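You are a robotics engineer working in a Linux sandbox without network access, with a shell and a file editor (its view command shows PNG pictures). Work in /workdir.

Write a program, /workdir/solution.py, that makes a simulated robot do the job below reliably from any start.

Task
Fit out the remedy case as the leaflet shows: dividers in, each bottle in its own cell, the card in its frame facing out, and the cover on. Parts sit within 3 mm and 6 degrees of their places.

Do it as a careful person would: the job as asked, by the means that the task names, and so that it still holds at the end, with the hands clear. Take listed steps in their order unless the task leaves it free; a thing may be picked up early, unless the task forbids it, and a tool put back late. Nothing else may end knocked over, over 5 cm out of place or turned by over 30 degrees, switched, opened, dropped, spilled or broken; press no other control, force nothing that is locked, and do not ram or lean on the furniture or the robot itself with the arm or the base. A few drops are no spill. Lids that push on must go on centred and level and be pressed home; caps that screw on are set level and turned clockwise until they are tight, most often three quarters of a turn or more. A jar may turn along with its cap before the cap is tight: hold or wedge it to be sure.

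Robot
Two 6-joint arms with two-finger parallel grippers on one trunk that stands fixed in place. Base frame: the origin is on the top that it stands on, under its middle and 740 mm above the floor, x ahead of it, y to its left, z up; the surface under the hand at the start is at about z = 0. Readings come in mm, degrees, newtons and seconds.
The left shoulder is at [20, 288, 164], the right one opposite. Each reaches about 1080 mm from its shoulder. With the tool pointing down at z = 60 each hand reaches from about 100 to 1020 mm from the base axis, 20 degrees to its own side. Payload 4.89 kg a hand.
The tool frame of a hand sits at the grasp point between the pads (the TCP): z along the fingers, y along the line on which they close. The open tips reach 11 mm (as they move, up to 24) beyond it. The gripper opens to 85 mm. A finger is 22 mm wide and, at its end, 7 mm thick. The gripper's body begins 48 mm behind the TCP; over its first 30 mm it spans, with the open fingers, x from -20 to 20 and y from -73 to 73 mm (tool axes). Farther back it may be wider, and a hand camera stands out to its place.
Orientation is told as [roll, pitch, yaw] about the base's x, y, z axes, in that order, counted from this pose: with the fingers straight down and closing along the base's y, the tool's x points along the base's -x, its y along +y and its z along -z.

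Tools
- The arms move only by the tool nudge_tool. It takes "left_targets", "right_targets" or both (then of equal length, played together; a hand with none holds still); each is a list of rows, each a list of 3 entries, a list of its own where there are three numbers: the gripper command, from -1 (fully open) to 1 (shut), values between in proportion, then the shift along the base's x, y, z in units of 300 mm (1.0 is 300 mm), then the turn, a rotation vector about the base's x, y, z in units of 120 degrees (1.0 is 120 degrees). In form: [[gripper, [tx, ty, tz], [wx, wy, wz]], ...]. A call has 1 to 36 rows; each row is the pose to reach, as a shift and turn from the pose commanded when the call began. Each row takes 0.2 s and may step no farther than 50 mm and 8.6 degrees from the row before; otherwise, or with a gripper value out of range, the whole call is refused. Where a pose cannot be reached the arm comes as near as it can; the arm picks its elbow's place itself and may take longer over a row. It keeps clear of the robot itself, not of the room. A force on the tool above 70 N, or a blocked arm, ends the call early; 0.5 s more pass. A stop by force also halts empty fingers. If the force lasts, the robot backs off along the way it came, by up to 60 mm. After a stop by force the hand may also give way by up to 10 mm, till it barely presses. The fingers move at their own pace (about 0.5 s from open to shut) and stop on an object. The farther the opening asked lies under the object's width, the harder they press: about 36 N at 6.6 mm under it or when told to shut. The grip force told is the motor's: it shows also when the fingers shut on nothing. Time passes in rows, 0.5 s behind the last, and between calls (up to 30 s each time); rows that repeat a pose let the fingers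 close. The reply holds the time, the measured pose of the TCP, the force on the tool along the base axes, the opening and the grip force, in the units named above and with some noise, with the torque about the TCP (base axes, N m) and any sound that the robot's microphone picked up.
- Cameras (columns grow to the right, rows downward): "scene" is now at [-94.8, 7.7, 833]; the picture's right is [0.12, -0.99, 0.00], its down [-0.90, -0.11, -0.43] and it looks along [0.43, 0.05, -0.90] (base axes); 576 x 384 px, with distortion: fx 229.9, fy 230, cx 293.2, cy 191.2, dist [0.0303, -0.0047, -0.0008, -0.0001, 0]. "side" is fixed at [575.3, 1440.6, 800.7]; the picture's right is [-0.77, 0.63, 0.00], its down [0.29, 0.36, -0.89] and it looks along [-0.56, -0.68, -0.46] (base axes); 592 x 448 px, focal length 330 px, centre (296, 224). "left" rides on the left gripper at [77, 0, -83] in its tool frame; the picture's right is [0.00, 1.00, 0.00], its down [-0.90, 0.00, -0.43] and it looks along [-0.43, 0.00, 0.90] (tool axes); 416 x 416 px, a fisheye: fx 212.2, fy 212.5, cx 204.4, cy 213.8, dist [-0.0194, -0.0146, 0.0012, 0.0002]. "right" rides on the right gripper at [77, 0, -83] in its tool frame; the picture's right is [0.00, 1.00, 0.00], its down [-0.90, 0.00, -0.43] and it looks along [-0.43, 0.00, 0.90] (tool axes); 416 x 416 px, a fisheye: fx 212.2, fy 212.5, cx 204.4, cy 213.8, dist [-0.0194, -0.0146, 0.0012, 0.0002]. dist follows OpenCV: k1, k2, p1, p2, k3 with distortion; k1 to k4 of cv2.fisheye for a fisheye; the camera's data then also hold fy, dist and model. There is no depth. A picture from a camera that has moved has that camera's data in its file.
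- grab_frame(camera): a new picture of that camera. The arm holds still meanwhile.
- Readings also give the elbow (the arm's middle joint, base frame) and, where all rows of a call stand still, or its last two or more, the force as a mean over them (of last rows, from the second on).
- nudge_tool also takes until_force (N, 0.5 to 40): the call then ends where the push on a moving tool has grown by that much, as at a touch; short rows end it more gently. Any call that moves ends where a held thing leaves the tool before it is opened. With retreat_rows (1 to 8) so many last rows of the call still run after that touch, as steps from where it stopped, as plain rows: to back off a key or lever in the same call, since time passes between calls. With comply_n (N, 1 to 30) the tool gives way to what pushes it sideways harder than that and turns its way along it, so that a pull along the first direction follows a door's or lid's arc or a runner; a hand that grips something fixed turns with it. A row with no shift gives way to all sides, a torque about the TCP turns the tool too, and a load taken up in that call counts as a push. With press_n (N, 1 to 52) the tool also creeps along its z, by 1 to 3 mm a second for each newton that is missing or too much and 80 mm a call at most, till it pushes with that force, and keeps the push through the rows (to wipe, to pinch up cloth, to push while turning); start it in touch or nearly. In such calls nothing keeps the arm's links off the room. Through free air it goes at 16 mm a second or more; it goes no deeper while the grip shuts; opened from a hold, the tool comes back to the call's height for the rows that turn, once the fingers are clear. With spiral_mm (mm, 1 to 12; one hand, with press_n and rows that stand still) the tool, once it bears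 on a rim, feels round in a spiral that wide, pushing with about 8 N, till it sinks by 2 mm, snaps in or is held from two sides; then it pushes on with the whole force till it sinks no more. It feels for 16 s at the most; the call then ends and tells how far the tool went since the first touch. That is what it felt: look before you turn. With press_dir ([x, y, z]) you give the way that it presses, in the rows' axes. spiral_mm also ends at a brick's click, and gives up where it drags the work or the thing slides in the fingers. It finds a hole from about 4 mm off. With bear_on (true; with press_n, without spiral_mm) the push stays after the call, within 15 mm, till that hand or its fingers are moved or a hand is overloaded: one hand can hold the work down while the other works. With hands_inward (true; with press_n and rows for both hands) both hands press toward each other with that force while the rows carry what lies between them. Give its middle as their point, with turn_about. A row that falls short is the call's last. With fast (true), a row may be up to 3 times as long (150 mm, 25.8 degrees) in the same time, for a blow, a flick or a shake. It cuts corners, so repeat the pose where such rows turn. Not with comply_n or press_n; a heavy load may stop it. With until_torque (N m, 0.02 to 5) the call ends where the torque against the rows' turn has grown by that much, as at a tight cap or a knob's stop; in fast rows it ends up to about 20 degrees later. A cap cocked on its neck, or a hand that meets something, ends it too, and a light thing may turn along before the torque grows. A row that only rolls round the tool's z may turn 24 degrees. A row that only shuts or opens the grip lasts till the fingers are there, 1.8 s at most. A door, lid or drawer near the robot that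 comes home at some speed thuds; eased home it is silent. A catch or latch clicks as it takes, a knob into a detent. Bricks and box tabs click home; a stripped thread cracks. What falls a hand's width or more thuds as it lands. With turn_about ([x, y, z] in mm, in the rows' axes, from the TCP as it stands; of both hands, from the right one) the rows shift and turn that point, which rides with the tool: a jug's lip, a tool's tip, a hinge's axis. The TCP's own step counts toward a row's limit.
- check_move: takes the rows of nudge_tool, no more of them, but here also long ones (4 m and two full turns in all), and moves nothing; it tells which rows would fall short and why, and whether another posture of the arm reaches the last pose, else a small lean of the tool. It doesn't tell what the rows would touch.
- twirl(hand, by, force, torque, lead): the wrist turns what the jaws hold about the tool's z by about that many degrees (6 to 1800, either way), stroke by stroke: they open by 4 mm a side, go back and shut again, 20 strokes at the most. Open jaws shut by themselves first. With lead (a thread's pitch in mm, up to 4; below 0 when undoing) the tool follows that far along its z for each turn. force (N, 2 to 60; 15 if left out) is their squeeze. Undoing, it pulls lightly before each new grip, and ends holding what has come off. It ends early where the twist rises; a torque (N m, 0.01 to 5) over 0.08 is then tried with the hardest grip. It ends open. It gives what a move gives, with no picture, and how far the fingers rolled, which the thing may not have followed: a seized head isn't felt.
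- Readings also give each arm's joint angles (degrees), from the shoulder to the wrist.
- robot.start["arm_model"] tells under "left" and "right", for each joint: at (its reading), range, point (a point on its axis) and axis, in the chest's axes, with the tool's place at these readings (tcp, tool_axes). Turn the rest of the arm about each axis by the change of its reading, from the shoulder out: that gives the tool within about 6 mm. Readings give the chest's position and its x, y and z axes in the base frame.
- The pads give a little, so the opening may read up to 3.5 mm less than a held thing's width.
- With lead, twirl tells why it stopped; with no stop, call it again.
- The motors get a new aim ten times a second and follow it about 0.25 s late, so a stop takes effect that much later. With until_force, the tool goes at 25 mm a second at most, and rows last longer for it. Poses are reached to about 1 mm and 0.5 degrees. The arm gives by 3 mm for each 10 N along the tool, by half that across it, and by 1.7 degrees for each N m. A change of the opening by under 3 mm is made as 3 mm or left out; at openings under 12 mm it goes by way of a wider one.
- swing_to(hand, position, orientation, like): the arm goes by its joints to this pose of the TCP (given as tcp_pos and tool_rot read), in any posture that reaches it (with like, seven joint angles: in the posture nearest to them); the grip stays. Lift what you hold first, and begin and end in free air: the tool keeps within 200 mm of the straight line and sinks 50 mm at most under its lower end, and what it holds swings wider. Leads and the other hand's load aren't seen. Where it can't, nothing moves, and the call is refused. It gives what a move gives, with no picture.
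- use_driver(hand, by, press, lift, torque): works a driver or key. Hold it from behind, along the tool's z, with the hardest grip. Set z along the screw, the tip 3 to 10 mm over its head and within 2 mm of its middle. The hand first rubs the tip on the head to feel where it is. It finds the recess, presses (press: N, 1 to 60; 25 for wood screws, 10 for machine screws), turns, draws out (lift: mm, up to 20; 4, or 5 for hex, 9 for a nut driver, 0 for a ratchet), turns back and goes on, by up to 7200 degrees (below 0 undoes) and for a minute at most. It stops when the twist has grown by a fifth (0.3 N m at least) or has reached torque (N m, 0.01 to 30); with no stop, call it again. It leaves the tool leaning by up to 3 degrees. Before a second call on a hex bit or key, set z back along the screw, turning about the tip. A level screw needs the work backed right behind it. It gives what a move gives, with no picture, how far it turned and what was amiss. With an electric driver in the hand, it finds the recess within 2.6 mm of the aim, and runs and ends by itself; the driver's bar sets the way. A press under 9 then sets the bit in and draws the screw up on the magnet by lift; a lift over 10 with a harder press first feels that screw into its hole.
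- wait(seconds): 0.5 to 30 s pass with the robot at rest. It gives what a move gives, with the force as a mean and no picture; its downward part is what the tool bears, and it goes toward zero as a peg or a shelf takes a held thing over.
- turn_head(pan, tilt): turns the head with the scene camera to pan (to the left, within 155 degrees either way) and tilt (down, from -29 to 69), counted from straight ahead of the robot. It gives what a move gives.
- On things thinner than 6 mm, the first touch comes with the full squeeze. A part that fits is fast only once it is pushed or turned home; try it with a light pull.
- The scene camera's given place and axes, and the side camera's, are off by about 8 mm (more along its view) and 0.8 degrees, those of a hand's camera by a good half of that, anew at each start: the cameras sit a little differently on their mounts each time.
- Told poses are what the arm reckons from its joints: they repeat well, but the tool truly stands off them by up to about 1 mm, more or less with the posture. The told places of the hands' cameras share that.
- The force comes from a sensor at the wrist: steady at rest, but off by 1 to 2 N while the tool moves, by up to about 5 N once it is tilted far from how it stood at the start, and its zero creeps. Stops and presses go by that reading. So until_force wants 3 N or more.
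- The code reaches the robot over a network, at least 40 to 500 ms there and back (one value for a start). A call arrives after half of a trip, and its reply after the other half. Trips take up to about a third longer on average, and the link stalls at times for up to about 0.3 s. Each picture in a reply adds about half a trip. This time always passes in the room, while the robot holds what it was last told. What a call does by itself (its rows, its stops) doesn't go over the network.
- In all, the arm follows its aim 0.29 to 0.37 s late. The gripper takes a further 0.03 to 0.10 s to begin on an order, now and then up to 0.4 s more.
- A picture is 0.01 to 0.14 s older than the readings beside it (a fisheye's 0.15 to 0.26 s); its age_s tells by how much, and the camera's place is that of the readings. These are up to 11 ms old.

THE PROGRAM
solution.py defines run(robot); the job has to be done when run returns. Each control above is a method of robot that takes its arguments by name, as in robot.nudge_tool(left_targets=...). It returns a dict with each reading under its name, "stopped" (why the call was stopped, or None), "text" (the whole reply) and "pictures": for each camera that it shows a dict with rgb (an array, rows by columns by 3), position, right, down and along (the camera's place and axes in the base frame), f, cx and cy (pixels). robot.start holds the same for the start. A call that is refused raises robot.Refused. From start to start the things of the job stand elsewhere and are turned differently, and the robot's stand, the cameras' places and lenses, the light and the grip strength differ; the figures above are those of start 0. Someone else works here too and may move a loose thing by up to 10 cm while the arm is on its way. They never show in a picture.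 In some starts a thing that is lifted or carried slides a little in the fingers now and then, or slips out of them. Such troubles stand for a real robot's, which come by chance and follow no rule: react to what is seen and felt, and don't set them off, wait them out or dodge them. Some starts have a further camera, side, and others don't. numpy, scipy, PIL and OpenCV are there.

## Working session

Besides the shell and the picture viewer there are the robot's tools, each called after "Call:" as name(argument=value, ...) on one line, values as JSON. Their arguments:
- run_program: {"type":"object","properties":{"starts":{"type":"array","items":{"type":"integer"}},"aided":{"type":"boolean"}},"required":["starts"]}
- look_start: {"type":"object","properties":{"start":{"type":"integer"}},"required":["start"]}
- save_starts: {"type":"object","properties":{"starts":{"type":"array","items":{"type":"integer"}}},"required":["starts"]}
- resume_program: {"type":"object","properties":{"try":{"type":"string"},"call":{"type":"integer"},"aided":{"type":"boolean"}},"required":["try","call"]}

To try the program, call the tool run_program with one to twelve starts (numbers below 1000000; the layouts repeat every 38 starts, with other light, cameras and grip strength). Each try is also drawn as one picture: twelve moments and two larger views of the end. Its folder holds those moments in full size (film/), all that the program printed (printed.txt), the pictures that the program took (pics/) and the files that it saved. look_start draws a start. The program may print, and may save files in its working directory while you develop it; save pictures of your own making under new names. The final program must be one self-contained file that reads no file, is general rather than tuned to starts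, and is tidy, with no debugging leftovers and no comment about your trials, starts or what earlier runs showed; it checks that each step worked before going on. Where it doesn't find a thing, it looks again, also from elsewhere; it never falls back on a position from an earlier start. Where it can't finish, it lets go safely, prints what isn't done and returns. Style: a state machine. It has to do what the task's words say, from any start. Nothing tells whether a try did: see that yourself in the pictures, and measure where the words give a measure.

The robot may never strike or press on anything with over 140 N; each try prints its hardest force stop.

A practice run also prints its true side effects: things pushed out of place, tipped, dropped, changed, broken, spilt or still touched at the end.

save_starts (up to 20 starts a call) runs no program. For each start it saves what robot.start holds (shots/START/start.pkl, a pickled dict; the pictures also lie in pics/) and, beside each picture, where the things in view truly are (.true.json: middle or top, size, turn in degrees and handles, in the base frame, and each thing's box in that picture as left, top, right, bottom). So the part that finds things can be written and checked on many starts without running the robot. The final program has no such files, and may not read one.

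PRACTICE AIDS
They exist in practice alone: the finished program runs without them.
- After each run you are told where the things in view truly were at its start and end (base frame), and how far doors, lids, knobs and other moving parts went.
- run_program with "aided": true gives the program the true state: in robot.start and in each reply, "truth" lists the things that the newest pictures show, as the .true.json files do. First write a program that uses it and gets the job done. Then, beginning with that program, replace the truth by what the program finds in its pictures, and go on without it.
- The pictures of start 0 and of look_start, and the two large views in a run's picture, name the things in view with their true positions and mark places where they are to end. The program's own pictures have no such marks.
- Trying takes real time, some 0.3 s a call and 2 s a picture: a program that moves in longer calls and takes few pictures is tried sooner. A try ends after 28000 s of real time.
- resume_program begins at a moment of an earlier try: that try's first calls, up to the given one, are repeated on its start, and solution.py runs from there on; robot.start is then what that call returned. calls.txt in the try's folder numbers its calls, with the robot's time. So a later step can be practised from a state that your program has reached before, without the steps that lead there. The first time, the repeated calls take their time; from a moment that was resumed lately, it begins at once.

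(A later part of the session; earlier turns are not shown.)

```bash
cd /workdir; cat src/e_arm.py src/f_scene.py
```

```text
# ---------------------------------------------------------------- the arms

WRIST_OFFSET, LEAST_REACH, MOST_REACH, MOST_TWIST = 134.0, 226.0, 860.0, 166.0
ROW_SHIFT, ROW_TURN, CALL_ROWS = 45.0, 8.0, 36
SWING_X = 490.0
# The shoulder swings round the arm's base low enough to catch a bottle; x points from the base to it.
SHOULDER_BODY = Solid([(108, 166, -48, 48, 80, 95), (96, 171, -58, 58, 95, 230), (96, 186, -42, 42, 95, 230)])
SHOULDER_MIDDLE = (140, 0, 164)
# A carried part gives the base and the shoulder a wider berth.
BASE_SPACE, SHOULDER_SPACE = Lathe([(104, 85, 160), (104, 160, 240)]), Solid([(0, 220, -80, 80, 80, 400)])
# The links between the hand and the forearm; they dip when the hand slants. y points to the forearm.
WRIST_BODY = Solid([(-165, 42, -42, 42, -42, 42), (-142, -58, -42, 195, -42, 42)])


def subdivide(poses, shift, turn=ROW_TURN):
    """The poses after the first, with more in between so that no step is longer than given."""
    steps = []
    for start, end in zip(poses, poses[1:]):
        count = int(np.ceil(max(gap_between(start, end) / shift, norm(turn_between(start, end)) / turn, 0.1)))
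        steps += [blend(start, end, (index + 1) / count) for index in range(count)]
    return steps


def thinned(poses, count=12):
    """No more than so many of the poses, with the last among them."""
    return poses[::-1][::len(poses) // count + 1][::-1]


class Arm:
    def __init__(self, robot, name):
        self.robot, self.name, self.side = robot, name, 1 if name == "left" else -1
        shoulder = robot.start["arm_model"][name]["point"][0]
        self.base = (robot.start["chest position"] + np.array(shoulder) @ robot.start["chest axes"])[:2]
        self.read(robot.start)
        self.aim = self.pose          # the pose that it was last told to take
        self.opening = FULLY_OPEN     # the opening that it was last told to take
        self.meets_other_arm = False  # whether that ruled out the move that was last checked
        self.mount, self.camera_offsets, self.table_colour = np.eye(4), [], None

    def read(self, reply):
        roll, pitch, yaw = reply[f"{self.name}_tool_rot"]
        self.pose = frame(*reply[f"{self.name}_tcp_pos"], yaw, pitch, roll)
        self.force = np.array(reply.get(f"{self.name}_mean force", reply[f"{self.name}_contact_force"]))
        self.torque = np.array(reply[f"{self.name}_wrist_torque"])
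        self.width = reply[f"{self.name}_grip_width"]

    def posture(self, pose):
        """The wrist's distance from the arm's base, the arm's heading and the last joint's twist."""
        wrist = apply(pose, [0, 0, WRIST_HEIGHT])[:2] - self.base
        radius = norm(wrist)
        heading = np.degrees(np.arctan2(wrist[1], wrist[0]) + self.side * np.arcsin(min(WRIST_OFFSET / radius, 1)))
        return radius, heading, wrap(yaw_of(pose) - heading)

    def reaches(self, pose, slack=0):
        radius, _, twist = self.posture(pose)
        return LEAST_REACH - slack < radius < MOST_REACH + slack and abs(twist) < MOST_TWIST + slack - tilt_of(pose) / 3

    def shoulder(self, pose):
        return frame(*self.base, 0, self.posture(pose)[1] - self.side * 90)

    def wrist(self, pose):
        across = apply(frame(yaw=self.posture(pose)[1]), [0, 1, 0])
        outward = unit(np.cross(across, pose[:3, 2]))
        wrist = frame(*apply(pose, [0, 0, WRIST_HEIGHT]))
        wrist[:3, :3] = np.c_[outward, self.side * across, self.side * np.cross(outward, across)]
        return wrist

    def parked(self, heading):
        """A pose with the hand high up and the arm swung outward by the heading."""
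        return frame(*self.base, 600, self.side * heading) @ frame(390, -self.side * WRIST_OFFSET)

    def arc(self, start, end, bulge):
        """A way round the arm's base that keeps the last joint in its range.

        It bulges along x, but keeps away from the wall behind the table.
        """
        def coordinates(pose):
            x, y = pose[:2, 3] - self.base
            roll, pitch, _ = Rotation.from_matrix(pose[:3, :3]).as_euler("xyz", degrees=True)
            return np.array([np.hypot(x, y), np.arctan2(y, x), pose[2, 3], sum(self.posture(pose)[1:]), pitch, roll])

        first, last = coordinates(start), coordinates(end)
        count = int(max(gap_between(start, end) / 40, abs(last[3] - first[3]) / 7.5)) + 1
        poses, most_x = [], max(start[0, 3], end[0, 3], SWING_X)
        for share in np.arange(1, count) / count:
            radius, bearing, *rest = first + share * (last - first)
            x, y = self.base + radius * np.array([np.cos(bearing), np.sin(bearing)])
            poses.append(frame(min(x + bulge * np.sin(np.pi * share), most_x), y, *rest))
        return poses + [end]

    def turns_to(self, poses):
        """The turns from the aim to these poses, counting on beyond a half turn."""
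        turns = [np.zeros(3)]
        for pose in poses:
            turn = turn_between(self.aim, pose)
            turns.append(min(turn, turn - 360 * unit(turn), key=lambda option: norm(option - turns[-1])))
        return np.array(turns[1:])

    def targets(self, poses):
        grip = 1 - 2 * self.opening / FULLY_OPEN
        return {f"{self.name}_targets": [[grip, ((pose[:3, 3] - self.aim[:3, 3]) / 300).tolist(), (turn / 120).tolist()]
                                         for pose, turn in zip(poses, self.turns_to(poses))]}

    def can_follow(self, poses):
        """Asks the robot whether it can take these poses in turn without meeting itself."""
        try:
            reply = self.robot.check_move(**self.targets(poses))
        except self.robot.Refused:
            return False
        self.meets_other_arm = "other arm" in reply["text"]
        return f"{self.name} hand would fall short" not in reply

    def follow(self, poses, step=ROW_SHIFT, settle=1, **options):
        """Leads the hand through the poses. False if it was stopped or fell short."""
        rows = subdivide([self.aim, *poses], step) + [poses[-1]] * settle
        while rows:
            too_long = norm(np.diff(self.turns_to(rows[:CALL_ROWS]), axis=0), axis=1) > ROW_TURN + 0.5
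            count = np.argmax(np.r_[too_long, True]) + 1
            batch, rows = rows[:count], rows[count:]
            reply = self.robot.nudge_tool(**self.targets(batch), **options)
            self.read(reply)
            miss = max(gap_between(self.pose, batch[-1]), 2 * norm(turn_between(self.pose, batch[-1])))
            if reply["stopped"] or miss > 5:
                self.aim = self.pose
                return False
            self.aim = batch[-1]
        if not options:
            self.aim = blend(self.aim, self.pose, 0.3 if miss < 1.2 else 1.0)
        return True

    def set_opening(self, opening):
        self.opening = float(np.clip(opening, 0, FULLY_OPEN))
        self.read(self.robot.nudge_tool(**self.targets([self.aim] * 3)))

    def snap(self):
        """A picture, with the camera's pose as told and the fingers that stand in it."""
        reply = self.robot.grab_frame(camera=self.name)
        picture = reply["pictures"][self.name]
        camera = frame(*picture["position"])
        camera[:3, :3] = Rotation.from_matrix(np.array([picture[axis] for axis in ("right", "down", "along")]).T).as_matrix()
        self.camera_offsets.append(camera[:3, 3] - apply(self.pose, CAMERA_PLACE))
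        return picture, shifted(camera, -np.mean(self.camera_offsets, 0)), [(finger_screen(self.width), self.pose)]

    def view(self, shot):
        picture, camera, screens = shot
        return View(picture, camera @ self.mount, screens, self.table_colour)

    def look(self):
        return self.view(self.snap())


# ---------------------------------------------------------------- what stands where

ROBOT_BODY = [(Lathe([(48, 0, 110)]), frame()), (Solid([(-100, 76, -24, 24, 100, 120)]), frame()),
              (Lathe([(26, 0, 760)]), frame(-5, 0, 100, pitch=-7)),
              (Lathe([(80, 0, 240)]), frame(60, 420)), (Lathe([(80, 0, 240)]), frame(60, -420))]


def level(pose, z):
    return frame(*pose[:2, 3], z, yaw_of(pose))


def covers(pose, place, half_x, half_y):
    """Whether a place lies over the rectangle round a pose."""
    return pose is not None and (abs(apply(inv(pose), place)[:2]) < (half_x, half_y)).all()


def aligned(pose, reference):
    """The pose, or the same after a half turn, whichever is turned more like the reference."""
    return pose if abs(wrap(yaw_of(pose) - yaw_of(reference))) < 90 else pose @ frame(yaw=180)


def fit_in_slot(views, part, pose):
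    """Fits a flat part that stands in a slot, in which it may lean a little."""
    freedom = (3, 3, 0, 5, 0, 1.5)
    fit = fit_model(views, part.looks, pose, freedom, (4, 2))
    return fit if fit.quality > 0.8 else best_fit(views, part.looks, [pose @ frame(roll=lean) for lean in (0, -8, 8)], freedom)


def rate_rack(views, rack, racked):
    """How well every one of the parts shows in a rack at this pose."""
    qualities = []
    for part in racked:
        others = [(other.body, rack @ other.in_rack) for other in racked if other is not part]
        fit = fit_in_slot([view.behind(others) for view in views], part, rack @ part.in_rack)
        qualities.append(max(fit.quality, 0.15) if fit.count >= 15 else 0.5)
    return gmean(qualities)


class Scene:
    """The poses of all things as last seen; None for those whose place isn't known."""

    def __init__(self):
        self.parts = make_parts()
        self.bottles = [part for part in self.parts if part.is_bottle]
        self.card, self.cover = self.parts[-2:]
        self.case = self.rack = self.leaflet = None

    def placed_parts(self, but=None):
        return [(part.body, part.pose) for part in self.parts if part is not but and part.pose is not None]

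    def obstacles(self, but=None):
        things = [(CASE_BODY, self.case), (RACK_BODY, self.rack), (LEAFLET_BODY, self.leaflet)]
        return ROBOT_BODY + [(body, pose) for body, pose in things if pose is not None] + self.placed_parts(but)

    def screened(self, view, hidden):
        """The view, knowing of the things that may stand in front of the hidden parts."""
        things = [(part.body, part.pose) for part in self.parts if part.pose is not None and part not in hidden]
        if self.case is not None and all(part.is_bottle for part in hidden) and hidden:
            things.append((CASE_BLOCK, self.case))
        near = [(body, pose) for body, pose in things + ROBOT_BODY[:3] if norm(pose[:2, 3] - view.origin[:2]) < 330]
        return view.behind(near + [(LEAFLET_BODY, self.leaflet)])

    def is_free(self, place):
        """Whether a loose part could stand there on the table."""
        at_leaflet = self.leaflet is not None and covers(frame(*self.leaflet[:3, 3]) @ frame(200), place, 205, LEAFLET_WIDTH / 2)
        return (on_work_area(place) and norm(place[:2]) > 55 and not at_leaflet
                and not covers(self.case, place, 104, 82))

    def move_case(self, pose):
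        if self.case is not None:
            for part in self.parts:
                if part.fitted:
                    part.pose = pose @ inv(self.case) @ part.pose
        self.case = pose

    def fit_case(self, views, guesses=None, **options):
        """Fits the case to the pictures; without guesses it is looked for all over them."""
        dividers = [part for part in self.parts if part.fitted and part.kind == "divider"]
        model = Solid(case_boxes() + [box for part in dividers for box in moved_boxes(part.boxes, part.home)])
        views = [self.screened(view, dividers) for view in views]
        if guesses is None:
            guesses = [guess if self.case is None else aligned(guess, self.case) for guess in guess_case(views)]
        return best_fit(views, [model], guesses, **options)

    def see_case(self, views):
        """Measures the case, and looks for it if it isn't where it was."""
        fits = [] if self.case is None else [self.fit_case(views, [self.case], searches=(5, 2, 2))]
        if not fits or fits[0].quality < 0.6:
            fits += [self.fit_case(views, [fit.pose]) for fit in fits] + [self.fit_case(views)]
        fit = max(fits, key=lambda fit: fit.merit)
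        if fit.merit > 0.42:
            self.move_case(fit.pose)
        return fit.merit > 0.42

    def see_rack(self, views):
        """Measures the rack by the parts that stand in it, and looks for it if it has been moved."""
        racked = [part for part in self.parts if part.in_rack is not None]
        model = Solid(RACK_BOXES + [box for part in racked for box in moved_boxes(part.boxes, part.in_rack)])
        views = [self.screened(view, racked) for view in views]
        rating, rack = 0.0, None
        if self.rack is not None:
            rack = fit_model(views, [model], self.rack).pose
            rating = rate_rack(views, rack, racked) + 0.05
        if rating < 0.88:
            bars = [(part.body.low.min(), part.body.high[:, 0].max(), *[part.in_rack[1, 3]] * 2) for part in racked]
            guesses = [guess for guess in guess_by_bars(views, bars, RACK_Z + DIVIDER_HEIGHT, 6) if self.is_free(guess[:3, 3])]
            if self.rack is not None:
                guesses = [guess for guess in guesses if gap_between(guess, self.rack) < 160
                           and abs(wrap(yaw_of(guess) - yaw_of(self.rack))) < 60]
            fits = heapq.nlargest(3, (fit_model(views, [model], guess) for guess in guesses), key=lambda fit: fit.merit)
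            rating, rack = max([(rating, rack)] + [(rate_rack(views, fit.pose, racked), fit.pose) for fit in fits],
                               key=lambda entry: entry[0])
        if rating > 0.35:
            self.rack = rack
            for part in racked:
                part.pose = rack @ part.in_rack
        return rating > 0.35

    def see_cover(self, views):
        cover = self.cover
        views = [self.screened(view, [cover]) for view in views]
        fits = [find_cover(views, cover, 0, self.is_free)]
        if cover.origin is not None:
            fits.append(find_cover(views, cover, LINER_Z - 3, lambda place: covers(self.case, place, 80, 60)))
        fit = max(fits, key=lambda fit: fit.merit)
        cover.pose = None if fit.quality < 0.3 else fit.pose if cover.pose is None else aligned(fit.pose, cover.pose)
        return cover.pose is not None

    def is_vacant(self, place, part=None):
        """Whether a bottle could stand there, with all other things where they are known to be."""
        others = [other.pose[:2, 3] for other in self.bottles if other.pose is not None and other is not part]
        return (self.is_free(place) and not covers(self.cover.pose, place, 100, 78)
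                and all(norm(place[:2] - other) > 28 for other in others))

    def doubt(self, part):
        """Forgets where a bottle on the table is, so that it is looked for afresh."""
        if part.is_bottle and self.is_free(part.pose[:3, 3]):
            part.pose = None

    def see_bottles(self, views, rests):
        """Looks over the table for the bottles whose places aren't known."""
        views = [self.screened(view, []) for view in views]
        for colour in COLOURS:
            missing = [part for part in self.bottles if part.colour == colour and part.pose is None]
            if missing:
                found = spot_bottles(views, colour, [part.kind for part in missing], self.is_vacant, rests)
                for part in missing:
                    part.pose = found.get(part.kind)

    def see_fallen(self, views, part):
        """Looks for a bottle that has fallen onto the case or into one of its cells."""
        views = [self.screened(view, [part]) for view in views]
        pose = spot_bottles(views, part.colour, [part.kind], lambda place: covers(self.case, place, 140, 120), AT_CASE).get(part.kind)
        part.pose = None if pose is None else settle_bottle(views, part.body, pose)

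    def follow_bottles(self, view, centre):
        """Keeps up with the loose bottles round a pose, should one of them have been moved."""
        for part in self.bottles:
            if part.fitted or part.pose is None or gap_between(part.pose, centre) > 160:
                continue
            if match_bottle(self.screened(view, [part]), part.body, part.pose, 4)[0] < 0.3:
                def allowed(place):
                    return norm(place[:2] - part.pose[:2, 3]) < 130 and self.is_vacant(place, part)

                found = spot_bottles([view], part.colour, [part.kind], allowed, (STANDING, LYING)[:1 + is_lying(part.pose)], 7)
                part.pose = found.get(part.kind, part.pose)

    def see_bottle(self, view, part):
        """Measures a bottle from close by, making sure of its kind."""
        view = self.screened(view, [part])
        matches = {kind: slide_bottle(view, Lathe(profile, part.colour), part.pose) for kind, profile in PROFILES.items()}
        kind = max(matches, key=lambda name: matches[name][0])
        agreement, pose = matches[kind]
        is_seen = agreement > (0.3 if part.tries < 4 else 0.15)
        if kind != part.kind or not is_seen:
            part.pose = None
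        if is_seen:
            owner = next(other for other in self.bottles if other.kind == kind and other.colour == part.colour)
            if not owner.fitted:
                freedom = (0, 3, 3, 3, 0, 0) if is_lying(pose) else (5, 5, 0, 0, 0, 0)
                owner.pose = fit_model([view], owner.looks, pose, freedom, (3, 2)).pose
        return part.pose is not None

    def see_part(self, views, part):
        """Measures a part before it is taken; the first view is from right above it."""
        self.follow_bottles(views[0], part.pose)
        if part.is_bottle:
            return self.see_bottle(views[0], part)
        if part is self.cover:
            return self.see_cover(views)
        if part.in_rack is not None and not self.see_rack(views):
            return False
        views = [self.screened(view, [part]) for view in views]
        if part.may_lean:
            guesses = [part.pose @ frame(along, roll=lean) for along in (0, -10, 10) for lean in (0, -25, 25)]
            fit = best_fit(views, part.looks, guesses, (3, 2, 2, 8, 0, 1.5))
        else:
            fit = fit_in_slot(views, part, part.pose)
        part.pose = level(fit.pose, part.pose[2, 3])
        return fit.quality > 0.4

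    def offset_in_case(self, views, part):
        """How far a bottle or divider is from its place in the case; infinity if it isn't seen there."""
        views = [self.screened(view, [part]) for view in views]
        pose = home = self.case @ part.home
        if part.is_bottle:
            agreement, pose = max((slide_bottle(view, part.body, home, (5, 2)) for view in views), key=lambda match: match[0])
        fit = fit_model(views, part.looks, pose, (3, 3, 0, 0, 0, 0), (3, 2))
        if (agreement if part.is_bottle else fit.quality) < 0.4:
            part.pose = None
            return np.inf
        part.pose = fit.pose
        return gap_between(home, fit.pose)
```

```bash
cd /workdir; sed -n 1,345p src/g_job.py
```

```text
# ---------------------------------------------------------------- the job

TRAVEL_Z = 130.0                # hand and load stay above this on their way
SAG = 40.0                      # how far a part may have slid down and still hang in the fingers
# Where the hand waits beside a part's place so that the camera sees past the part.
LOOKOUTS = {"divider": [(14, 0), (0, 0)], "cover": [(120, 0), (120, 50), (120, -50), (90, 0), (160, 0)]}
FINGER_GAP = {"divider": 17, "card": 14, "cover": 24}
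BOTTLE_FINGER_GAP, LEAN_FINGER_GAP = 16, 17
# How far a part may sit off in the fingers, along and about its own axes.
HOLD_FREEDOM = {"divider": (4, 0.3, 0, 0, 0, 0.3), "card": (0.4, 0.3, 0, 0, 0, 0.3), "cover": (3, 3, 0, 0, 0, 2)}
BOTTLE_HOLD_FREEDOM = (4, 0.3, 0, 0, 0, 0)
PITCHES = (0, 10, 17, 24, 31, 38, 45, -10, -20, -30)
# A lying bottle is taken at a slant (yaw, pitch), so that the hand slants the other way to stand it up.
# Where there is no room for that, it is taken from above and laid down elsewhere first.
LYING_GRIPS = ((0, -45), (0, -55), (180, 55), (0, -35), (0, -90), (180, 90), (0, -70))
LEAST_ROOM, AMPLE_ROOM, STAND_ROOM = 2.5, 10.0, 35.0
SHOULDER_ROOM = 230.0           # how far the hand at work stays from the middle of the idle shoulder
RACK_HOLD, RACK_OPENING, RACK_SHIFT = frame(0, 50, 28), 76, 40.0
MOST_TRIES = 12
MOST_OFFSET = 2.1               # a bottle that is farther from the middle of its cell is set again


class Step(Enum):
    SURVEY = auto()
    CHOOSE = auto()
    APPROACH = auto()
    SEARCH = auto()
    MAKE_ROOM = auto()
    GRASP = auto()
    CARRY = auto()
    INSERT = auto()
    RELEASE = auto()
    CHECK = auto()
    INSPECT = auto()
    SET_ASIDE = auto()
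    RECOVER = auto()
    FINISH = auto()
    DONE = auto()


def hold_on(part, yaw, pitch):
    """The pose of a hand that holds a part, in the part's frame."""
    hold = frame(yaw=yaw, pitch=pitch) @ frame(z=tip_depth(part.width) - 7)
    return raised(hold, part.tips_z + 7 * np.cos(np.radians(pitch)) + 11 * abs(np.sin(np.radians(pitch))))


def opening_for(part):
    return round(part.width + FINGER_GAP.get(part.kind, BOTTLE_FINGER_GAP))


def opening_to_take(part):
    return opening_for(part) + LEAN_FINGER_GAP * part.may_lean


def at_least(pose, z):
    return raised(pose, max(z - pose[2, 3], 0))


def lookouts(part, hand):
    return [shifted(hand, apply(frame(yaw=yaw_of(hand)), [*aside, 0])) for aside in LOOKOUTS.get(part.kind, [(0, 0)])]


def by_rows(stages):
    """The values for each row of a move; each stage gives its number of rows and the values at its end."""
    table = np.array(stages, float)
    marks = np.cumsum(table[:, 0])
    return np.array([np.interp(np.arange(marks[-1] + 1), marks, column) for column in table.T[1:]]).T


class Job:
    def __init__(self, robot):
        self.arms = [Arm(robot, "left"), Arm(robot, "right")]
        self.scene = Scene()
        self.arm = self.arms[0]     # the arm at work
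        self.part = None            # the part that is being fitted
        self.hold = None            # the hand's pose in that part's frame
        self.goal = None            # where that part goes, in the case's frame
        self.is_direct = True       # whether it goes there without being stood somewhere else first
        self.holding = self.is_mapped = self.is_inspected = False
        self.surveys = 0

    def run(self):
        step = Step.SURVEY
        while step is not Step.DONE:
            step = getattr(self, step.name.lower())()

    # ------------------------------------------------------------ moving about

    def other(self, arm):
        return self.arms[arm is self.arms[0]]

    def room(self, arm, pose, opening, but=None):
        """How far a hand at a pose, with its wrist, is from all things but one."""
        obstacles = self.scene.obstacles(but)
        room = clearance(WRIST_BODY, arm.wrist(pose), obstacles, AMPLE_ROOM) if tilt_of(pose) > 25 else AMPLE_ROOM
        return min(room, clearance(hand_body(round(opening)), pose, obstacles, AMPLE_ROOM))

    def is_passable(self, arm, pose, hold=None):
        """Whether an arm clears all things at a pose; with a hold, it has the part in its fingers."""
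        part = None if hold is None else self.part
        shoulder = arm.shoulder(pose)
        if part:
            shoulders = [shoulder] + [self.other(arm).shoulder(self.other(arm).aim)] * self.holding
            obstacles = (self.scene.obstacles(part) + [(SHOULDER_SPACE, each) for each in shoulders]
                         + [(BASE_SPACE, frame(*each.base)) for each in self.arms])
            if clearance(part.body, pose @ inv(hold), obstacles, AMPLE_ROOM) < LEAST_ROOM:
                return False
        return (arm.posture(pose)[0] > LEAST_REACH - 4
                and self.room(arm, pose, part.width if part else arm.width, part) >= LEAST_ROOM
                and clearance(SHOULDER_BODY, shoulder, self.scene.placed_parts(part), AMPLE_ROOM) > 0)

    def ways(self, arm, start, end, hold=None, bulges=(0, 60, -60, 130)):
        for bulge in bulges:
            way = arm.arc(start, end, bulge)
            if all(self.is_passable(arm, pose, hold) for pose in way):
                yield way
            if len(way) == 1:
                break

    def lead(self, arm, goal, beyond=()):
        """Leads a hand over everything to a pose, if it can go on from there to the poses beyond."""
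        hold = self.hold if self.holding and arm is self.arm else None
        height = TRAVEL_Z + (24 if hold is None else hold[2, 3])
        is_near = gap_between(arm.aim, goal) < 12 and norm(turn_between(arm.aim, goal)) < 8
        start, end = (arm.aim, goal) if is_near else (at_least(arm.aim, height), at_least(goal, height))
        for way in self.ways(arm, start, end, hold):
            keys = [start, *thinned(way, 16), goal]
            if arm.can_follow([*keys, *beyond]):
                return arm.follow([start, *way, goal])
            meets_other_arm = arm.meets_other_arm
            if beyond and arm.can_follow(keys):
                arm.meets_other_arm = meets_other_arm
                break
        return False

    def park(self, arm, places=(), enough=np.inf):
        """Lifts an arm out of the way, with its shoulder turned far enough from the places. True if it moved."""
        def distance(pose):
            middle = apply(arm.shoulder(pose), SHOULDER_MIDDLE)
            return min([enough] + [norm((middle - place)[:2]) for place in places])

        headings = [max(arm.side * arm.posture(arm.aim)[1], 0)] + [0, 45, 94, 130, 165] * self.is_mapped
        for pose in sorted(map(arm.parked, headings), key=distance, reverse=True):
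            if gap_between(arm.aim, pose) < 15:
                return False
            if self.lead(arm, pose):
                return True
        return False

    def travel(self, arm, goal, beyond=()):
        """Leads a hand to a pose with the other arm out of its way."""
        poses = [goal, *beyond] + [arm.aim] * self.holding
        places = [apply(pose, [0, 0, z]) for pose in poses for z in (0, WRIST_HEIGHT)]
        if self.holding:
            self.part.pose = arm.aim @ inv(self.hold)
        self.park(self.other(arm), places, SHOULDER_ROOM)
        self.arm, arm.meets_other_arm = arm, False
        return self.lead(arm, goal, beyond) or (
            (arm.meets_other_arm or self.holding) and self.park(self.other(arm), places) and self.lead(arm, goal, beyond))

    def snaps_from(self, arm, poses):
        return (arm.snap() for pose in poses if arm.reaches(pose) and self.travel(arm, pose))

    # ------------------------------------------------------------ getting to know the table

    def overview(self, arm, attempt):
        """Pictures of an arm's half of the table; each attempt takes them from other places."""
        near, far = (330, 110) if arm.side > 0 else (-280, -80)
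        shift = (-50, 0, 50)[attempt % 3]
        return self.snaps_from(arm, [frame(330, near + shift, 330, pitch=10), frame(470, near + shift, 300),
                                     frame(470, far + shift, 300), frame(330, far + shift, 330, pitch=10)])

    def calibrate(self, arm):
        """Learns how a camera sits on its hand from three sides of the case."""
        centre = self.scene.case[:2, 3]
        heading = arm.posture(frame(*centre))[1]
        poses = [frame(*centre, z, heading + turn) @ frame(60)
                 for turn, z in ((-100, 155), (0, 230), (100, 155), (50, 170), (-50, 170))]
        shots = list(itertools.islice(self.snaps_from(arm, poses), 3))
        if len(shots) < 2:
            return False
        views = [arm.view(shot) for shot in shots]
        fit = fit_model(views, [Solid(case_boxes())], self.scene.case, ON_TABLE, (10, 6, 3, 2, 2), (5, 5, 5, 1, 1, 1))
        if fit.quality < 0.8:
            self.scene.case = self.scene.fit_case(views).pose
            return False
        arm.mount = arm.mount @ fit.mount
        sides = [fit.pose, fit.pose @ frame(yaw=180)]
        self.scene.case = self.scene.fit_case([arm.view(shot) for shot in shots], sides, searches=(2,)).pose
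        return True

    def survey(self):
        scene, shots = self.scene, []
        self.surveys += 1
        for arm in self.arms:
            own = list(self.overview(arm, self.surveys))
            arm.table_colour = np.median([picture["rgb"][40:220, 90:326] for picture, *_ in own], (0, 1, 2))
            shots += [(arm, shot) for shot in own]
        views = [arm.view(shot) for arm, shot in shots]
        scene.leaflet = find_leaflet(views)
        scene.case = scene.fit_case(views).pose
        if not all(any(self.calibrate(arm) for _ in range(3)) for arm in self.arms[::-1]):
            return Step.SURVEY if self.surveys < 3 else Step.FINISH
        views = [arm.view(shot) for arm, shot in shots]
        scene.see_cover(views)
        scene.see_rack(views)
        scene.see_bottles(views, (STANDING,))
        self.is_mapped = True
        return Step.CHOOSE

    def search(self):
        """Looks over the whole table again."""
        scene = self.scene
        views = [arm.view(shot) for arm in self.arms for shot in self.overview(arm, self.part.tries + 1)]
        scene.see_case(views)
        if self.part.is_bottle:
            scene.see_bottles(views, (STANDING, LYING))
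            if self.part.pose is None and self.part.origin is not None:
                scene.see_fallen(views, self.part)
            self.part.delays += self.part.pose is None and self.part.tries > 2
        elif self.part is scene.cover:
            scene.see_cover(views)
        elif self.part.in_rack is not None:
            scene.see_rack(views)
        return Step.CHOOSE

    # ------------------------------------------------------------ taking a part

    def choose(self):
        """Takes the parts in their order; a bottle that is hemmed in or hidden waits until the others are gone."""
        waiting = [part for part in self.scene.parts if not part.fitted]
        if not waiting:
            return Step.FINISH
        bottles = itertools.takewhile(lambda part: part.is_bottle, waiting)
        self.part = min(bottles, key=lambda part: part.delays, default=waiting[0])
        if self.part is self.scene.card and not self.is_inspected:
            return Step.INSPECT
        self.part.tries += 1
        if self.part.tries > MOST_TRIES:
            return Step.FINISH
        return Step.SEARCH if self.part.pose is None else Step.APPROACH

    def last_pose(self, goal, hold):
        """The hand's pose as it lets the part go; the card has to sink the last bit by itself."""
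        hand = self.scene.case @ goal @ hold
        return raised(hand, max(LINER_Z + 3 - tips_z(hand), 0)) if self.part is self.scene.card else hand

    def goals(self, arm, hold):
        """The part's possible poses in the case's frame, the best for this arm and hold first."""
        part, rated = self.part, []
        for yaw in part.home_yaws:
            goal = part.home @ frame(yaw=yaw)
            hand = self.last_pose(goal, hold)
            if arm.reaches(hand, slack=3 * self.holding):
                room = self.room(arm, hand, opening_for(part) - 4, part)
                if room >= (0.3 if self.holding else 1.8):
                    rated.append((norm(turn_between(arm.aim, hand)) / 200 + abs(arm.posture(hand)[2]) / 100 - room, goal))
        return [goal for _, goal in sorted(rated, key=lambda entry: entry[0])]

    def stands(self, arm, hold):
        """Poses on free and handy spots of the table at which the arm can stand a bottle, or else lay it."""
        part, obstacles = self.part, self.scene.obstacles(self.part)
        rest, holds = frame(), [hold]
        if tilt_of(hold) > 60:
            rest = frame(z=part.body.radii[0], pitch=90) @ frame(z=-45)
            holds.append(hold_on(part, *LYING_GRIPS[0]))

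        def is_clear(pose):
            return clearance(part.body, pose, obstacles, STAND_ROOM) >= STAND_ROOM

        def is_handy(hand):
            return arm.reaches(hand) and self.room(arm, hand, opening_for(part), part) >= AMPLE_ROOM

        places = grid_points(range(200, 440, 40), range(-280, 300, 40), (0,))
        for place in sorted(places, key=lambda place: norm(place - (340, arm.side * 200, 0))):
            if is_clear(frame(*place)):
                poses = sorted((frame(*place, yaw) @ rest for yaw in ANY_YAW),
                               key=lambda pose: abs(arm.posture(pose @ hold)[2]))
                yield from itertools.islice((pose for pose in poses[:12:2]
                                             if is_clear(pose) and all(is_handy(pose @ each) for each in holds)), 1)

    def endings(self, arm, hold):
        """The best two poses at which the hand can let the part go."""
        if self.is_direct:
            return [self.last_pose(goal, hold) for goal in self.goals(arm, hold)[:2]]
        return [pose @ hold for pose in itertools.islice(self.stands(arm, hold), 2)]

    def grips(self, arm):
        """The holds by which an arm can take the part and bring it on, the best first.

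        Each comes with its cost and the hand's poses on the way.
        """
        part, queue = self.part, []
        options = LYING_GRIPS if is_lying(part.pose) else itertools.product(part.grip_yaws, (0,) if part is self.scene.cover else PITCHES)
        for index, (yaw, pitch) in enumerate(options):
            hold = hold_on(part, yaw, pitch)
            radius, _, twist = arm.posture(part.pose @ hold)
            if arm.reaches(part.pose @ hold):
                slant = index if is_lying(part.pose) else max(pitch / 8, -pitch / 4)
                cost = abs(twist) / 60 + slant + 3 * (arm is not self.arm) + max(radius - 700, 0) / 30
                heapq.heappush(queue, (cost, index, False, hold))
        while queue:
            cost, index, has_room, hold = heapq.heappop(queue)
            hand = part.pose @ hold
            start = at_least(hand, TRAVEL_Z + hold[2, 3])
            if not has_room:
                room = self.room(arm, hand, opening_to_take(part), part)
                if room >= LEAST_ROOM:
                    cost += AMPLE_ROOM - room + 15 * (not self.is_passable(arm, start, hold))
                    heapq.heappush(queue, (cost, index, True, hold))
                continue
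            for last in self.endings(arm, hold):
                end = at_least(last, TRAVEL_Z + hold[2, 3])
                can_look = any(self.is_passable(arm, pose, hold) for pose in lookouts(part, end))
                if way := can_look and next(self.ways(arm, start, end, hold, (60, 0, 130)), None):
                    yield cost, hold, [hand, start, *thinned(way), last]
                    if part.is_bottle:
                        break

    def reach_part(self, is_direct):
        """Brings a hand over the part. The arms take turns at trying a number of holds."""
        self.is_direct = is_direct
        options = {arm: self.grips(arm) for arm in self.arms}
        for count in (1, 6, 12, 25, 25):
            batches = [(list(itertools.islice(options[arm], count)), arm) for arm in self.arms]
            for batch, arm in sorted((entry for entry in batches if entry[0]), key=lambda entry: entry[0][0][0]):
                for _, self.hold, poses in batch:
                    if self.travel(arm, at_least(poses[0], TRAVEL_Z + 30), poses):
                        return True
        return False

    def approach(self):
        part, expected = self.part, self.part.pose
        if not (not is_lying(expected) and self.reach_part(True) or part.is_bottle and self.reach_part(False)):
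            part.delays += 1
            if part.delays > 1:
                self.scene.doubt(part)
            return Step.MAKE_ROOM if part is self.scene.card and part.in_rack is not None and part.delays == 2 else Step.SEARCH
        arm, hold = self.arm, self.hold
        arm.set_opening(opening_to_take(part))
        views = [arm.look()]
        if part is self.scene.card or part.may_lean:
            views += map(arm.view, self.snaps_from(arm, [arm.aim @ frame(y=side * 55) for side in (1, -1)]))
        if not self.scene.see_part(views, part):
            return Step.SEARCH
```

```bash
cd /workdir; sed -n 346,700p src/g_job.py
```

```text
        if gap_between(expected, part.pose) > 10 or is_lying(expected) != is_lying(part.pose):
            return Step.CHOOSE
        if part.is_bottle and not is_lying(part.pose):
            part.pose, self.hold = frame(*part.pose[:3, 3], yaw_of(expected @ hold)), frame(yaw=-yaw_of(hold)) @ hold
        return Step.GRASP if self.room(arm, part.pose @ self.hold, arm.opening, part) >= LEAST_ROOM - 1 else Step.CHOOSE

    def make_room(self):
        """Slides the rack a little way out from an arm's base, where no hand can get at the card."""
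        scene = self.scene
        outward = unit(min((scene.card.pose[:2, 3] - arm.base for arm in self.arms), key=norm))
        others = [thing for thing in scene.obstacles(scene.card) if thing[0] is not RACK_BODY]
        for turn, arm, yaw in itertools.product((0, 35, -35), self.arms, (90, -90)):
            racks = [scene.rack, shifted(scene.rack, apply(frame(yaw=turn), [*outward * RACK_SHIFT, 0]))]
            start, end = hands = [rack @ RACK_HOLD @ frame(yaw=yaw) for rack in racks]
            rooms = [clearance(RACK_BODY, racks[1], others)] + [clearance(hand_body(RACK_OPENING), hand, others) for hand in hands]
            if min(rooms) >= LEAST_ROOM and arm.reaches(start) and self.travel(arm, at_least(start, TRAVEL_Z + 30), hands):
                arm.set_opening(RACK_OPENING)
                if arm.follow([raised(start, 25)]) and arm.follow([start], 5, until_force=6):
                    arm.set_opening(0)
                    if abs(arm.width - RAILS_WIDTH) < 4:
                        arm.follow([end], 5, until_force=15)
                    arm.set_opening(RACK_OPENING)
                self.rise()
                break
        return Step.SEARCH

    def rise(self):
        self.arm.follow([at_least(self.arm.aim, TRAVEL_Z + 30)])

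    def is_held(self):
        return self.arm.width > min(self.part.width / 3, 3)

    def is_gripped(self):
        """Whether the fingers are as far apart as the part is wide where they should hold it."""
        return abs(self.arm.width - self.part.width + 0.5) < (1.0 if self.part.width < 6 else 4)

    def grasp(self):
        arm, part = self.arm, self.part
        hand = part.pose @ self.hold
        above = raised(hand, apply(part.pose, part.body.edges[0])[:, 2].max() + 8 - tips_z(hand))
        if arm.follow([raised(hand, arm.aim[2, 3] - hand[2, 3]), above], 25, 0) and arm.follow([hand], 5, until_force=6):
            arm.set_opening(0)
            if self.is_gripped():
                self.holding, part.origin = True, part.pose
                self.hold = inv(part.pose) @ shifted(hand, [0, 0, arm.pose[2, 3] - hand[2, 3]])
                self.see_hold(arm.look(), may_have_slid=False)
                return Step.CARRY if self.is_direct else Step.SET_ASIDE
            arm.set_opening(opening_to_take(part))
        self.rise()
        if part.tries > 1:
            self.scene.doubt(part)
        return Step.CHOOSE

    def lift(self, extra=0):
        self.arm.follow([at_least(self.arm.aim, TRAVEL_Z + self.hold[2, 3] + extra)], step=15)

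    # ------------------------------------------------------------ putting it in

    def see_hold(self, view, may_have_slid=True):
        """Measures how the part sits in the fingers, given how deep it sits."""
        part, hand = self.part, self.arm.pose
        freedom = HOLD_FREEDOM.get(part.kind, BOTTLE_HOLD_FREEDOM)
        fit = max((fit_model([view], part.looks, hand @ inv(self.hold), freedom, searches)
                   for searches in [(3, 2)] + [(18, 9, 4, 2)] * may_have_slid), key=lambda fit: fit.quality)
        if fit.quality > 0.3:
            self.hold = inv(fit.pose) @ hand
        part.pose = hand @ inv(self.hold)

    def hand_at(self, z, along=0.0, across=0.0, **turns):
        """The hand's pose that has the part over its place, with the middle of its foot at height z."""
        return self.scene.case @ self.goal @ frame(along, across, z - self.goal[2, 3], **turns) @ self.hold

    def foot_z(self):
        return (self.arm.pose @ inv(self.hold))[2, 3]

    def hover(self):
        """Brings the part over its place in the case."""
        for self.goal in self.goals(self.arm, self.hold):
            hand = self.hand_at(TRAVEL_Z)
            for lookout in lookouts(self.part, hand):
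                if self.is_gripped() and self.travel(self.arm, lookout, [hand, self.last_pose(self.goal, self.hold)]):
                    return self.is_gripped()
        return False

    def carry(self):
        arm, scene = self.arm, self.scene
        self.lift()
        for _ in range(4):
            case = scene.case
            if not self.hover():
                break
            self.part.pose = arm.pose @ inv(self.hold)
            if not scene.see_case([arm.look()]):
                break
            if gap_between(case, scene.case) < 4:
                return Step.INSERT
        return Step.SET_ASIDE if self.is_held() else Step.RECOVER

    def insert(self):
        part = self.part
        seated = getattr(self, "seat_bottle" if part.is_bottle else "seat_" + part.kind)()
        if not self.is_held():
            return Step.RECOVER
        if seated:
            return Step.RELEASE
        part.tries += 1
        return Step.CARRY if part.kind in ("divider", "card") and part.tries <= MOST_TRIES else Step.SET_ASIDE

    def set_down(self, place, force):
        """Lowers the part from above to a pose until it meets something; gives how high above it that was."""
        hand = place @ self.hold
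        self.arm.follow([raised(hand, self.arm.aim[2, 3] - hand[2, 3])])
        heights = np.r_[np.arange(self.arm.aim[2, 3] - hand[2, 3], 6, -5), np.arange(6, -6, -1.2)]
        self.arm.follow([raised(hand, height) for height in heights], until_force=force)
        return self.arm.pose[2, 3] - hand[2, 3]

    def seat_bottle(self):
        return -4.5 < self.set_down(self.scene.case @ self.goal, 3.5) < 22

    def gauge_hold(self, rim_z):
        """Learns from the part's resting on a rim how far it has slid down in the fingers."""
        z = self.foot_z()
        if abs(z - rim_z) > 10 or not self.is_held():
            return False
        may_have_risen = self.part.kind == "divider" and self.part.tries > 1
        self.hold = inv(level(self.arm.pose @ inv(self.hold), rim_z if may_have_risen else min(rim_z, z + 1))) @ self.arm.pose
        return True

    def rest_on_rim(self, rim_z, offsets, force):
        """Sets a flat part down on the case's rim beside its place, to learn how deep it sits in the fingers.

        A firm push also sets it level. Then the part and the case are measured again.
        """
        arm = self.arm
        for across in sorted(offsets, key=abs):
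            above = self.hand_at(LINER_Z + 14, across=across)
            if self.is_passable(arm, above, self.hold) and arm.can_follow([above, raised(above, -20)]):
                break
        else:
            return False
        arm.follow([raised(above, 25), above])
        arm.follow([self.hand_at(rim_z - 12, across=across)], 1.5, until_force=force)
        if not self.gauge_hold(rim_z):
            return False
        arm.follow([self.hand_at(LINER_Z + 5, across=across), self.hand_at(LINER_Z + 5)], 20, 2)
        view = arm.look()
        self.see_hold(view)
        return self.scene.see_case([view])

    def feel_for(self, top_z, depth, shifts, force):
        """Tries the part at shifts (along, across) from its place until it goes below the rim at top_z."""
        for shift in shifts:
            self.arm.follow([at_least(self.arm.aim, self.hand_at(top_z + 3)[2, 3]), self.hand_at(top_z + 3, *shift)])
            self.arm.follow([self.hand_at(top_z - depth - 2, *shift)], 1, until_force=force)
            if self.foot_z() < top_z - depth or not self.is_held():
                self.hold = frame(*shift) @ self.hold
                return True
        return False

    def seat_card(self):
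        shifts = sorted(grid_points(np.arange(-5, 6) * 1.2, np.arange(-3, 4) * 0.55, (0,))[:, :2].tolist(),
                        key=lambda shift: np.hypot(shift[0] / 2.5, shift[1]))
        if not (self.rest_on_rim(WALL_Z, [-71 - FRAME_Y], 3) and self.feel_for(FRAME_TOP_Z, 3, shifts[:25 * self.part.tries], 3)):
            return False
        last = self.last_pose(self.goal, self.hold)
        self.arm.follow([last], 1.5, until_force=7)
        return self.arm.pose[2, 3] < last[2, 3] + 3

    def sway_down(self, stages, side, sway, force):
        """Eases a flat part down between its guides, swaying across so that it drops into them.

        Each stage gives its rows, the heights of the part's two ends and its shift toward the first end,
        which lies on the given side.
        """
        length = np.ptp(self.part.body.edges[0][:, 0])
        poses = [self.hand_at((first + second) / 2, side * along, sway * np.sin(row * np.pi / 4),
                              pitch=side * np.degrees((second - first) / length))
                 for row, (first, second, along) in enumerate(by_rows(stages))]
        self.arm.follow(poses[:1])
        return self.arm.follow(poses[1:], settle=2, until_force=force)

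    def seat_divider(self):
        """Dips one end below the wall's top and pushes it against the wall, so that the other end clears."""
        rims = apply(inv(self.goal), [(87.8, 65.8, 0), (-87.8, -65.8, 0)])[:, 1]
        if not self.rest_on_rim(LINER_Z, rims, 14):
            return False
        free = self.arm.force[2]
        side, stroke = 1 if self.part.tries % 2 else -1, 1 if self.part.tries < 3 else 2
        stages = [(0, 50, 55, -1.5), (12, 46, 51, -1.5), (12, 42, 45.5, -1.5), (12, 36.5, 43, -1.5),
                  (4, 36, 43, 1.8), (16, 35, 35, 2.6)]
        if not self.sway_down(np.multiply(stages, (1, 1, 1, stroke)), side, 1.5, 8) or self.arm.force[2] - free > 1.4:
            return False
        self.scene.move_case(self.scene.case @ self.goal @ frame(side * (2.6 * stroke - 0.5)) @ inv(self.goal))
        for sweep in (0, 1.2, -1.2):
            z = self.foot_z()
            search = [(4, z - 1, z - 1, -sweep), (12, z - 2, z - 2, sweep)] if sweep else []
            self.sway_down([(0, z + 1, z + 1, 0), *search, (24, FLOOR_Z - 6, FLOOR_Z - 6, 0)], side, 0.6, 14)
            if self.foot_z() < FLOOR_Z + 2 or not self.is_held():
                return True
        return False

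    def seat_cover(self):
        """Hooks one corner of the cover over the liner, draws it tight and lets the other corners down."""
        arm = self.arm
        arm.follow([self.hand_at(TRAVEL_Z - 5)])
        arm.follow([self.hand_at(LINER_Z + 14)], 5, until_force=5)
        arm.follow([self.hand_at(LINER_Z + 12, yaw=2.5), self.hand_at(LINER_Z - 12, yaw=2.5)], 1.5, until_force=18)
        if not self.gauge_hold(LINER_Z):
            return False
        self.see_hold(arm.look())
        for side in (1, -1, 1, -1):
            stages = [(0, 57, 6, 2.5, 0), (8, 49, 6, 2.5, 0), (8, 49, 6, -2, 0.8), (24, 42.5, 0, -2, 1.2), (4, 42, 0, -1, 0)]
            poses = [self.hand_at(z, side * shift, side * shift, yaw=sway * np.sin(row * np.pi / 4),
                                  pitch=side * np.degrees(dip / 180), roll=-side * np.degrees(dip / 136))
                     for row, (z, dip, shift, sway) in enumerate(by_rows(stages))]
            arm.follow([at_least(arm.aim, poses[0][2, 3]), poses[0]])
            arm.follow(poses[1:], until_force=15)
            arm.follow([raised(arm.aim, WALL_Z - 9 - self.foot_z())], 1, until_force=20)
            if self.foot_z() < WALL_Z + 1.5 or not self.is_held():
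                return True
        return False

    def let_go(self):
        arm, part = self.arm, self.part
        arm.set_opening(opening_for(part) - 4)
        self.holding = False
        arm.follow([raised(arm.aim, 8), raised(arm.aim, 24), at_least(raised(arm.aim, 34), TRAVEL_Z + 30)])

    def release(self):
        part = self.part
        part.pose, part.in_rack = self.scene.case @ self.goal, None
        self.let_go()
        return Step.CHECK

    def set_aside(self):
        """Stands the part where it was taken from, or a bottle on a free spot; failing that, where it is."""
        arm, part = self.arm, self.part
        self.lift(SAG)
        places = itertools.chain([part.origin] * self.is_direct, self.stands(arm, self.hold) if part.is_bottle else [])
        for place in itertools.islice(places, 12):
            hand = place @ self.hold
            if not self.is_held() or self.travel(arm, at_least(hand, arm.aim[2, 3]), [hand]):
                break
        else:
            place = raised(arm.pose @ inv(self.hold), part.origin[2, 3] - self.foot_z())
        if not self.is_held():
            return Step.RECOVER
        self.set_down(place, 4)
        part.pose = place
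        self.let_go()
        return Step.SEARCH if self.is_direct else Step.CHOOSE

    def recover(self):
        """The part has slipped out of the fingers. If that was over its place, it may have fallen home."""
        arm, part = self.arm, self.part
        home = self.scene.case @ part.home
        is_over_home = covers(home, (arm.pose @ inv(self.hold))[:3, 3], 15, 15)
        self.holding, part.pose = False, home if is_over_home else None
        arm.set_opening(opening_for(part) - 4)
        self.rise()
        if is_over_home and part.kind == "divider":
            self.press_top(WALL_Z - 3, 12)
        return Step.CHECK if is_over_home else Step.CHOOSE

    # ------------------------------------------------------------ checking

    def press_top(self, z, force):
        """Comes down on the part with shut fingers, no lower than z; gives the height that the tips reached."""
        arm = self.arm
        start = arm.aim
        arm.set_opening(0)
        arm.follow([raised(start, min(z + 18 - tips_z(start), 0))])
        arm.follow([raised(start, z - tips_z(start))], 1.5, until_force=force)
        reached = tips_z(arm.pose)
        arm.follow([raised(start, 10)])
        return reached

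    def is_card_home(self):
        card, top = self.part, FRAME_FLOOR_Z + CARD_HEIGHT
        if self.press_top(top + 1.8, 5) > top + 3:
            return False
        poses = [level(card.pose, TRAVEL_Z + 30) @ frame(0, -out, 0, 90 + turn)
                 for out in (30, 70, 0) for turn in (0, 40, -40, 80, -80)]
        band = apply(card.home, grid_points(range(-20, 21, 4), (-1,), (35, 37, 39)))
        for arm in sorted(self.arms, key=lambda arm: arm is not self.arm):
            for view in map(arm.view, self.snaps_from(arm, poses)):
                self.scene.see_case([view])
                greenness, share = view.mean_over("is green", apply(self.scene.case, band))
                if share > 0.5:
                    card.pose = self.scene.case @ card.home @ frame(yaw=0 if greenness > 0.15 else 180)
                    return greenness > 0.15
        return True

    def is_cover_home(self):
        top = WALL_Z + KNOB_TOP
        return abs(self.press_top(top - 8, 25) - top) < 2

    def check(self):
        part, scene = self.part, self.scene
        if part is scene.cover:
            part.fitted = self.is_cover_home()
        elif part is scene.card:
            part.fitted = self.is_card_home()
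        else:
            view = self.arm.look()
            part.fitted = scene.see_case([view]) and scene.offset_in_case([view], part) < 4
        if part.fitted:
            part.in_rack = None
        self.is_inspected &= not part.is_bottle
        return Step.CHOOSE

    def inspect(self):
        """Measures all bottles from two sides, and takes up again those that are off."""
        arm, scene = self.arm, self.scene
        heading = arm.posture(scene.case)[1]
        poses = [frame(*scene.case[:2, 3], 190, heading + turn) @ frame(60) for turn in (90, -90, 0, 140, -140)]
        views = [arm.view(shot) for shot in itertools.islice(self.snaps_from(arm, poses), 2)]
        if views and scene.see_case(views):
            for part in scene.bottles:
                part.fitted = scene.offset_in_case(views, part) < (MOST_OFFSET if part.tries < 3 else 3)
        self.is_inspected = True
        return Step.CHOOSE

    def finish(self):
        for arm in self.arms:
            self.park(arm)
        missing = [part.name for part in self.scene.parts if not part.fitted]
        print("Not done: " + ", ".join(missing) if missing else "The case is fitted out.")
        return Step.DONE


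def run(robot):
    Job(robot).run()
```

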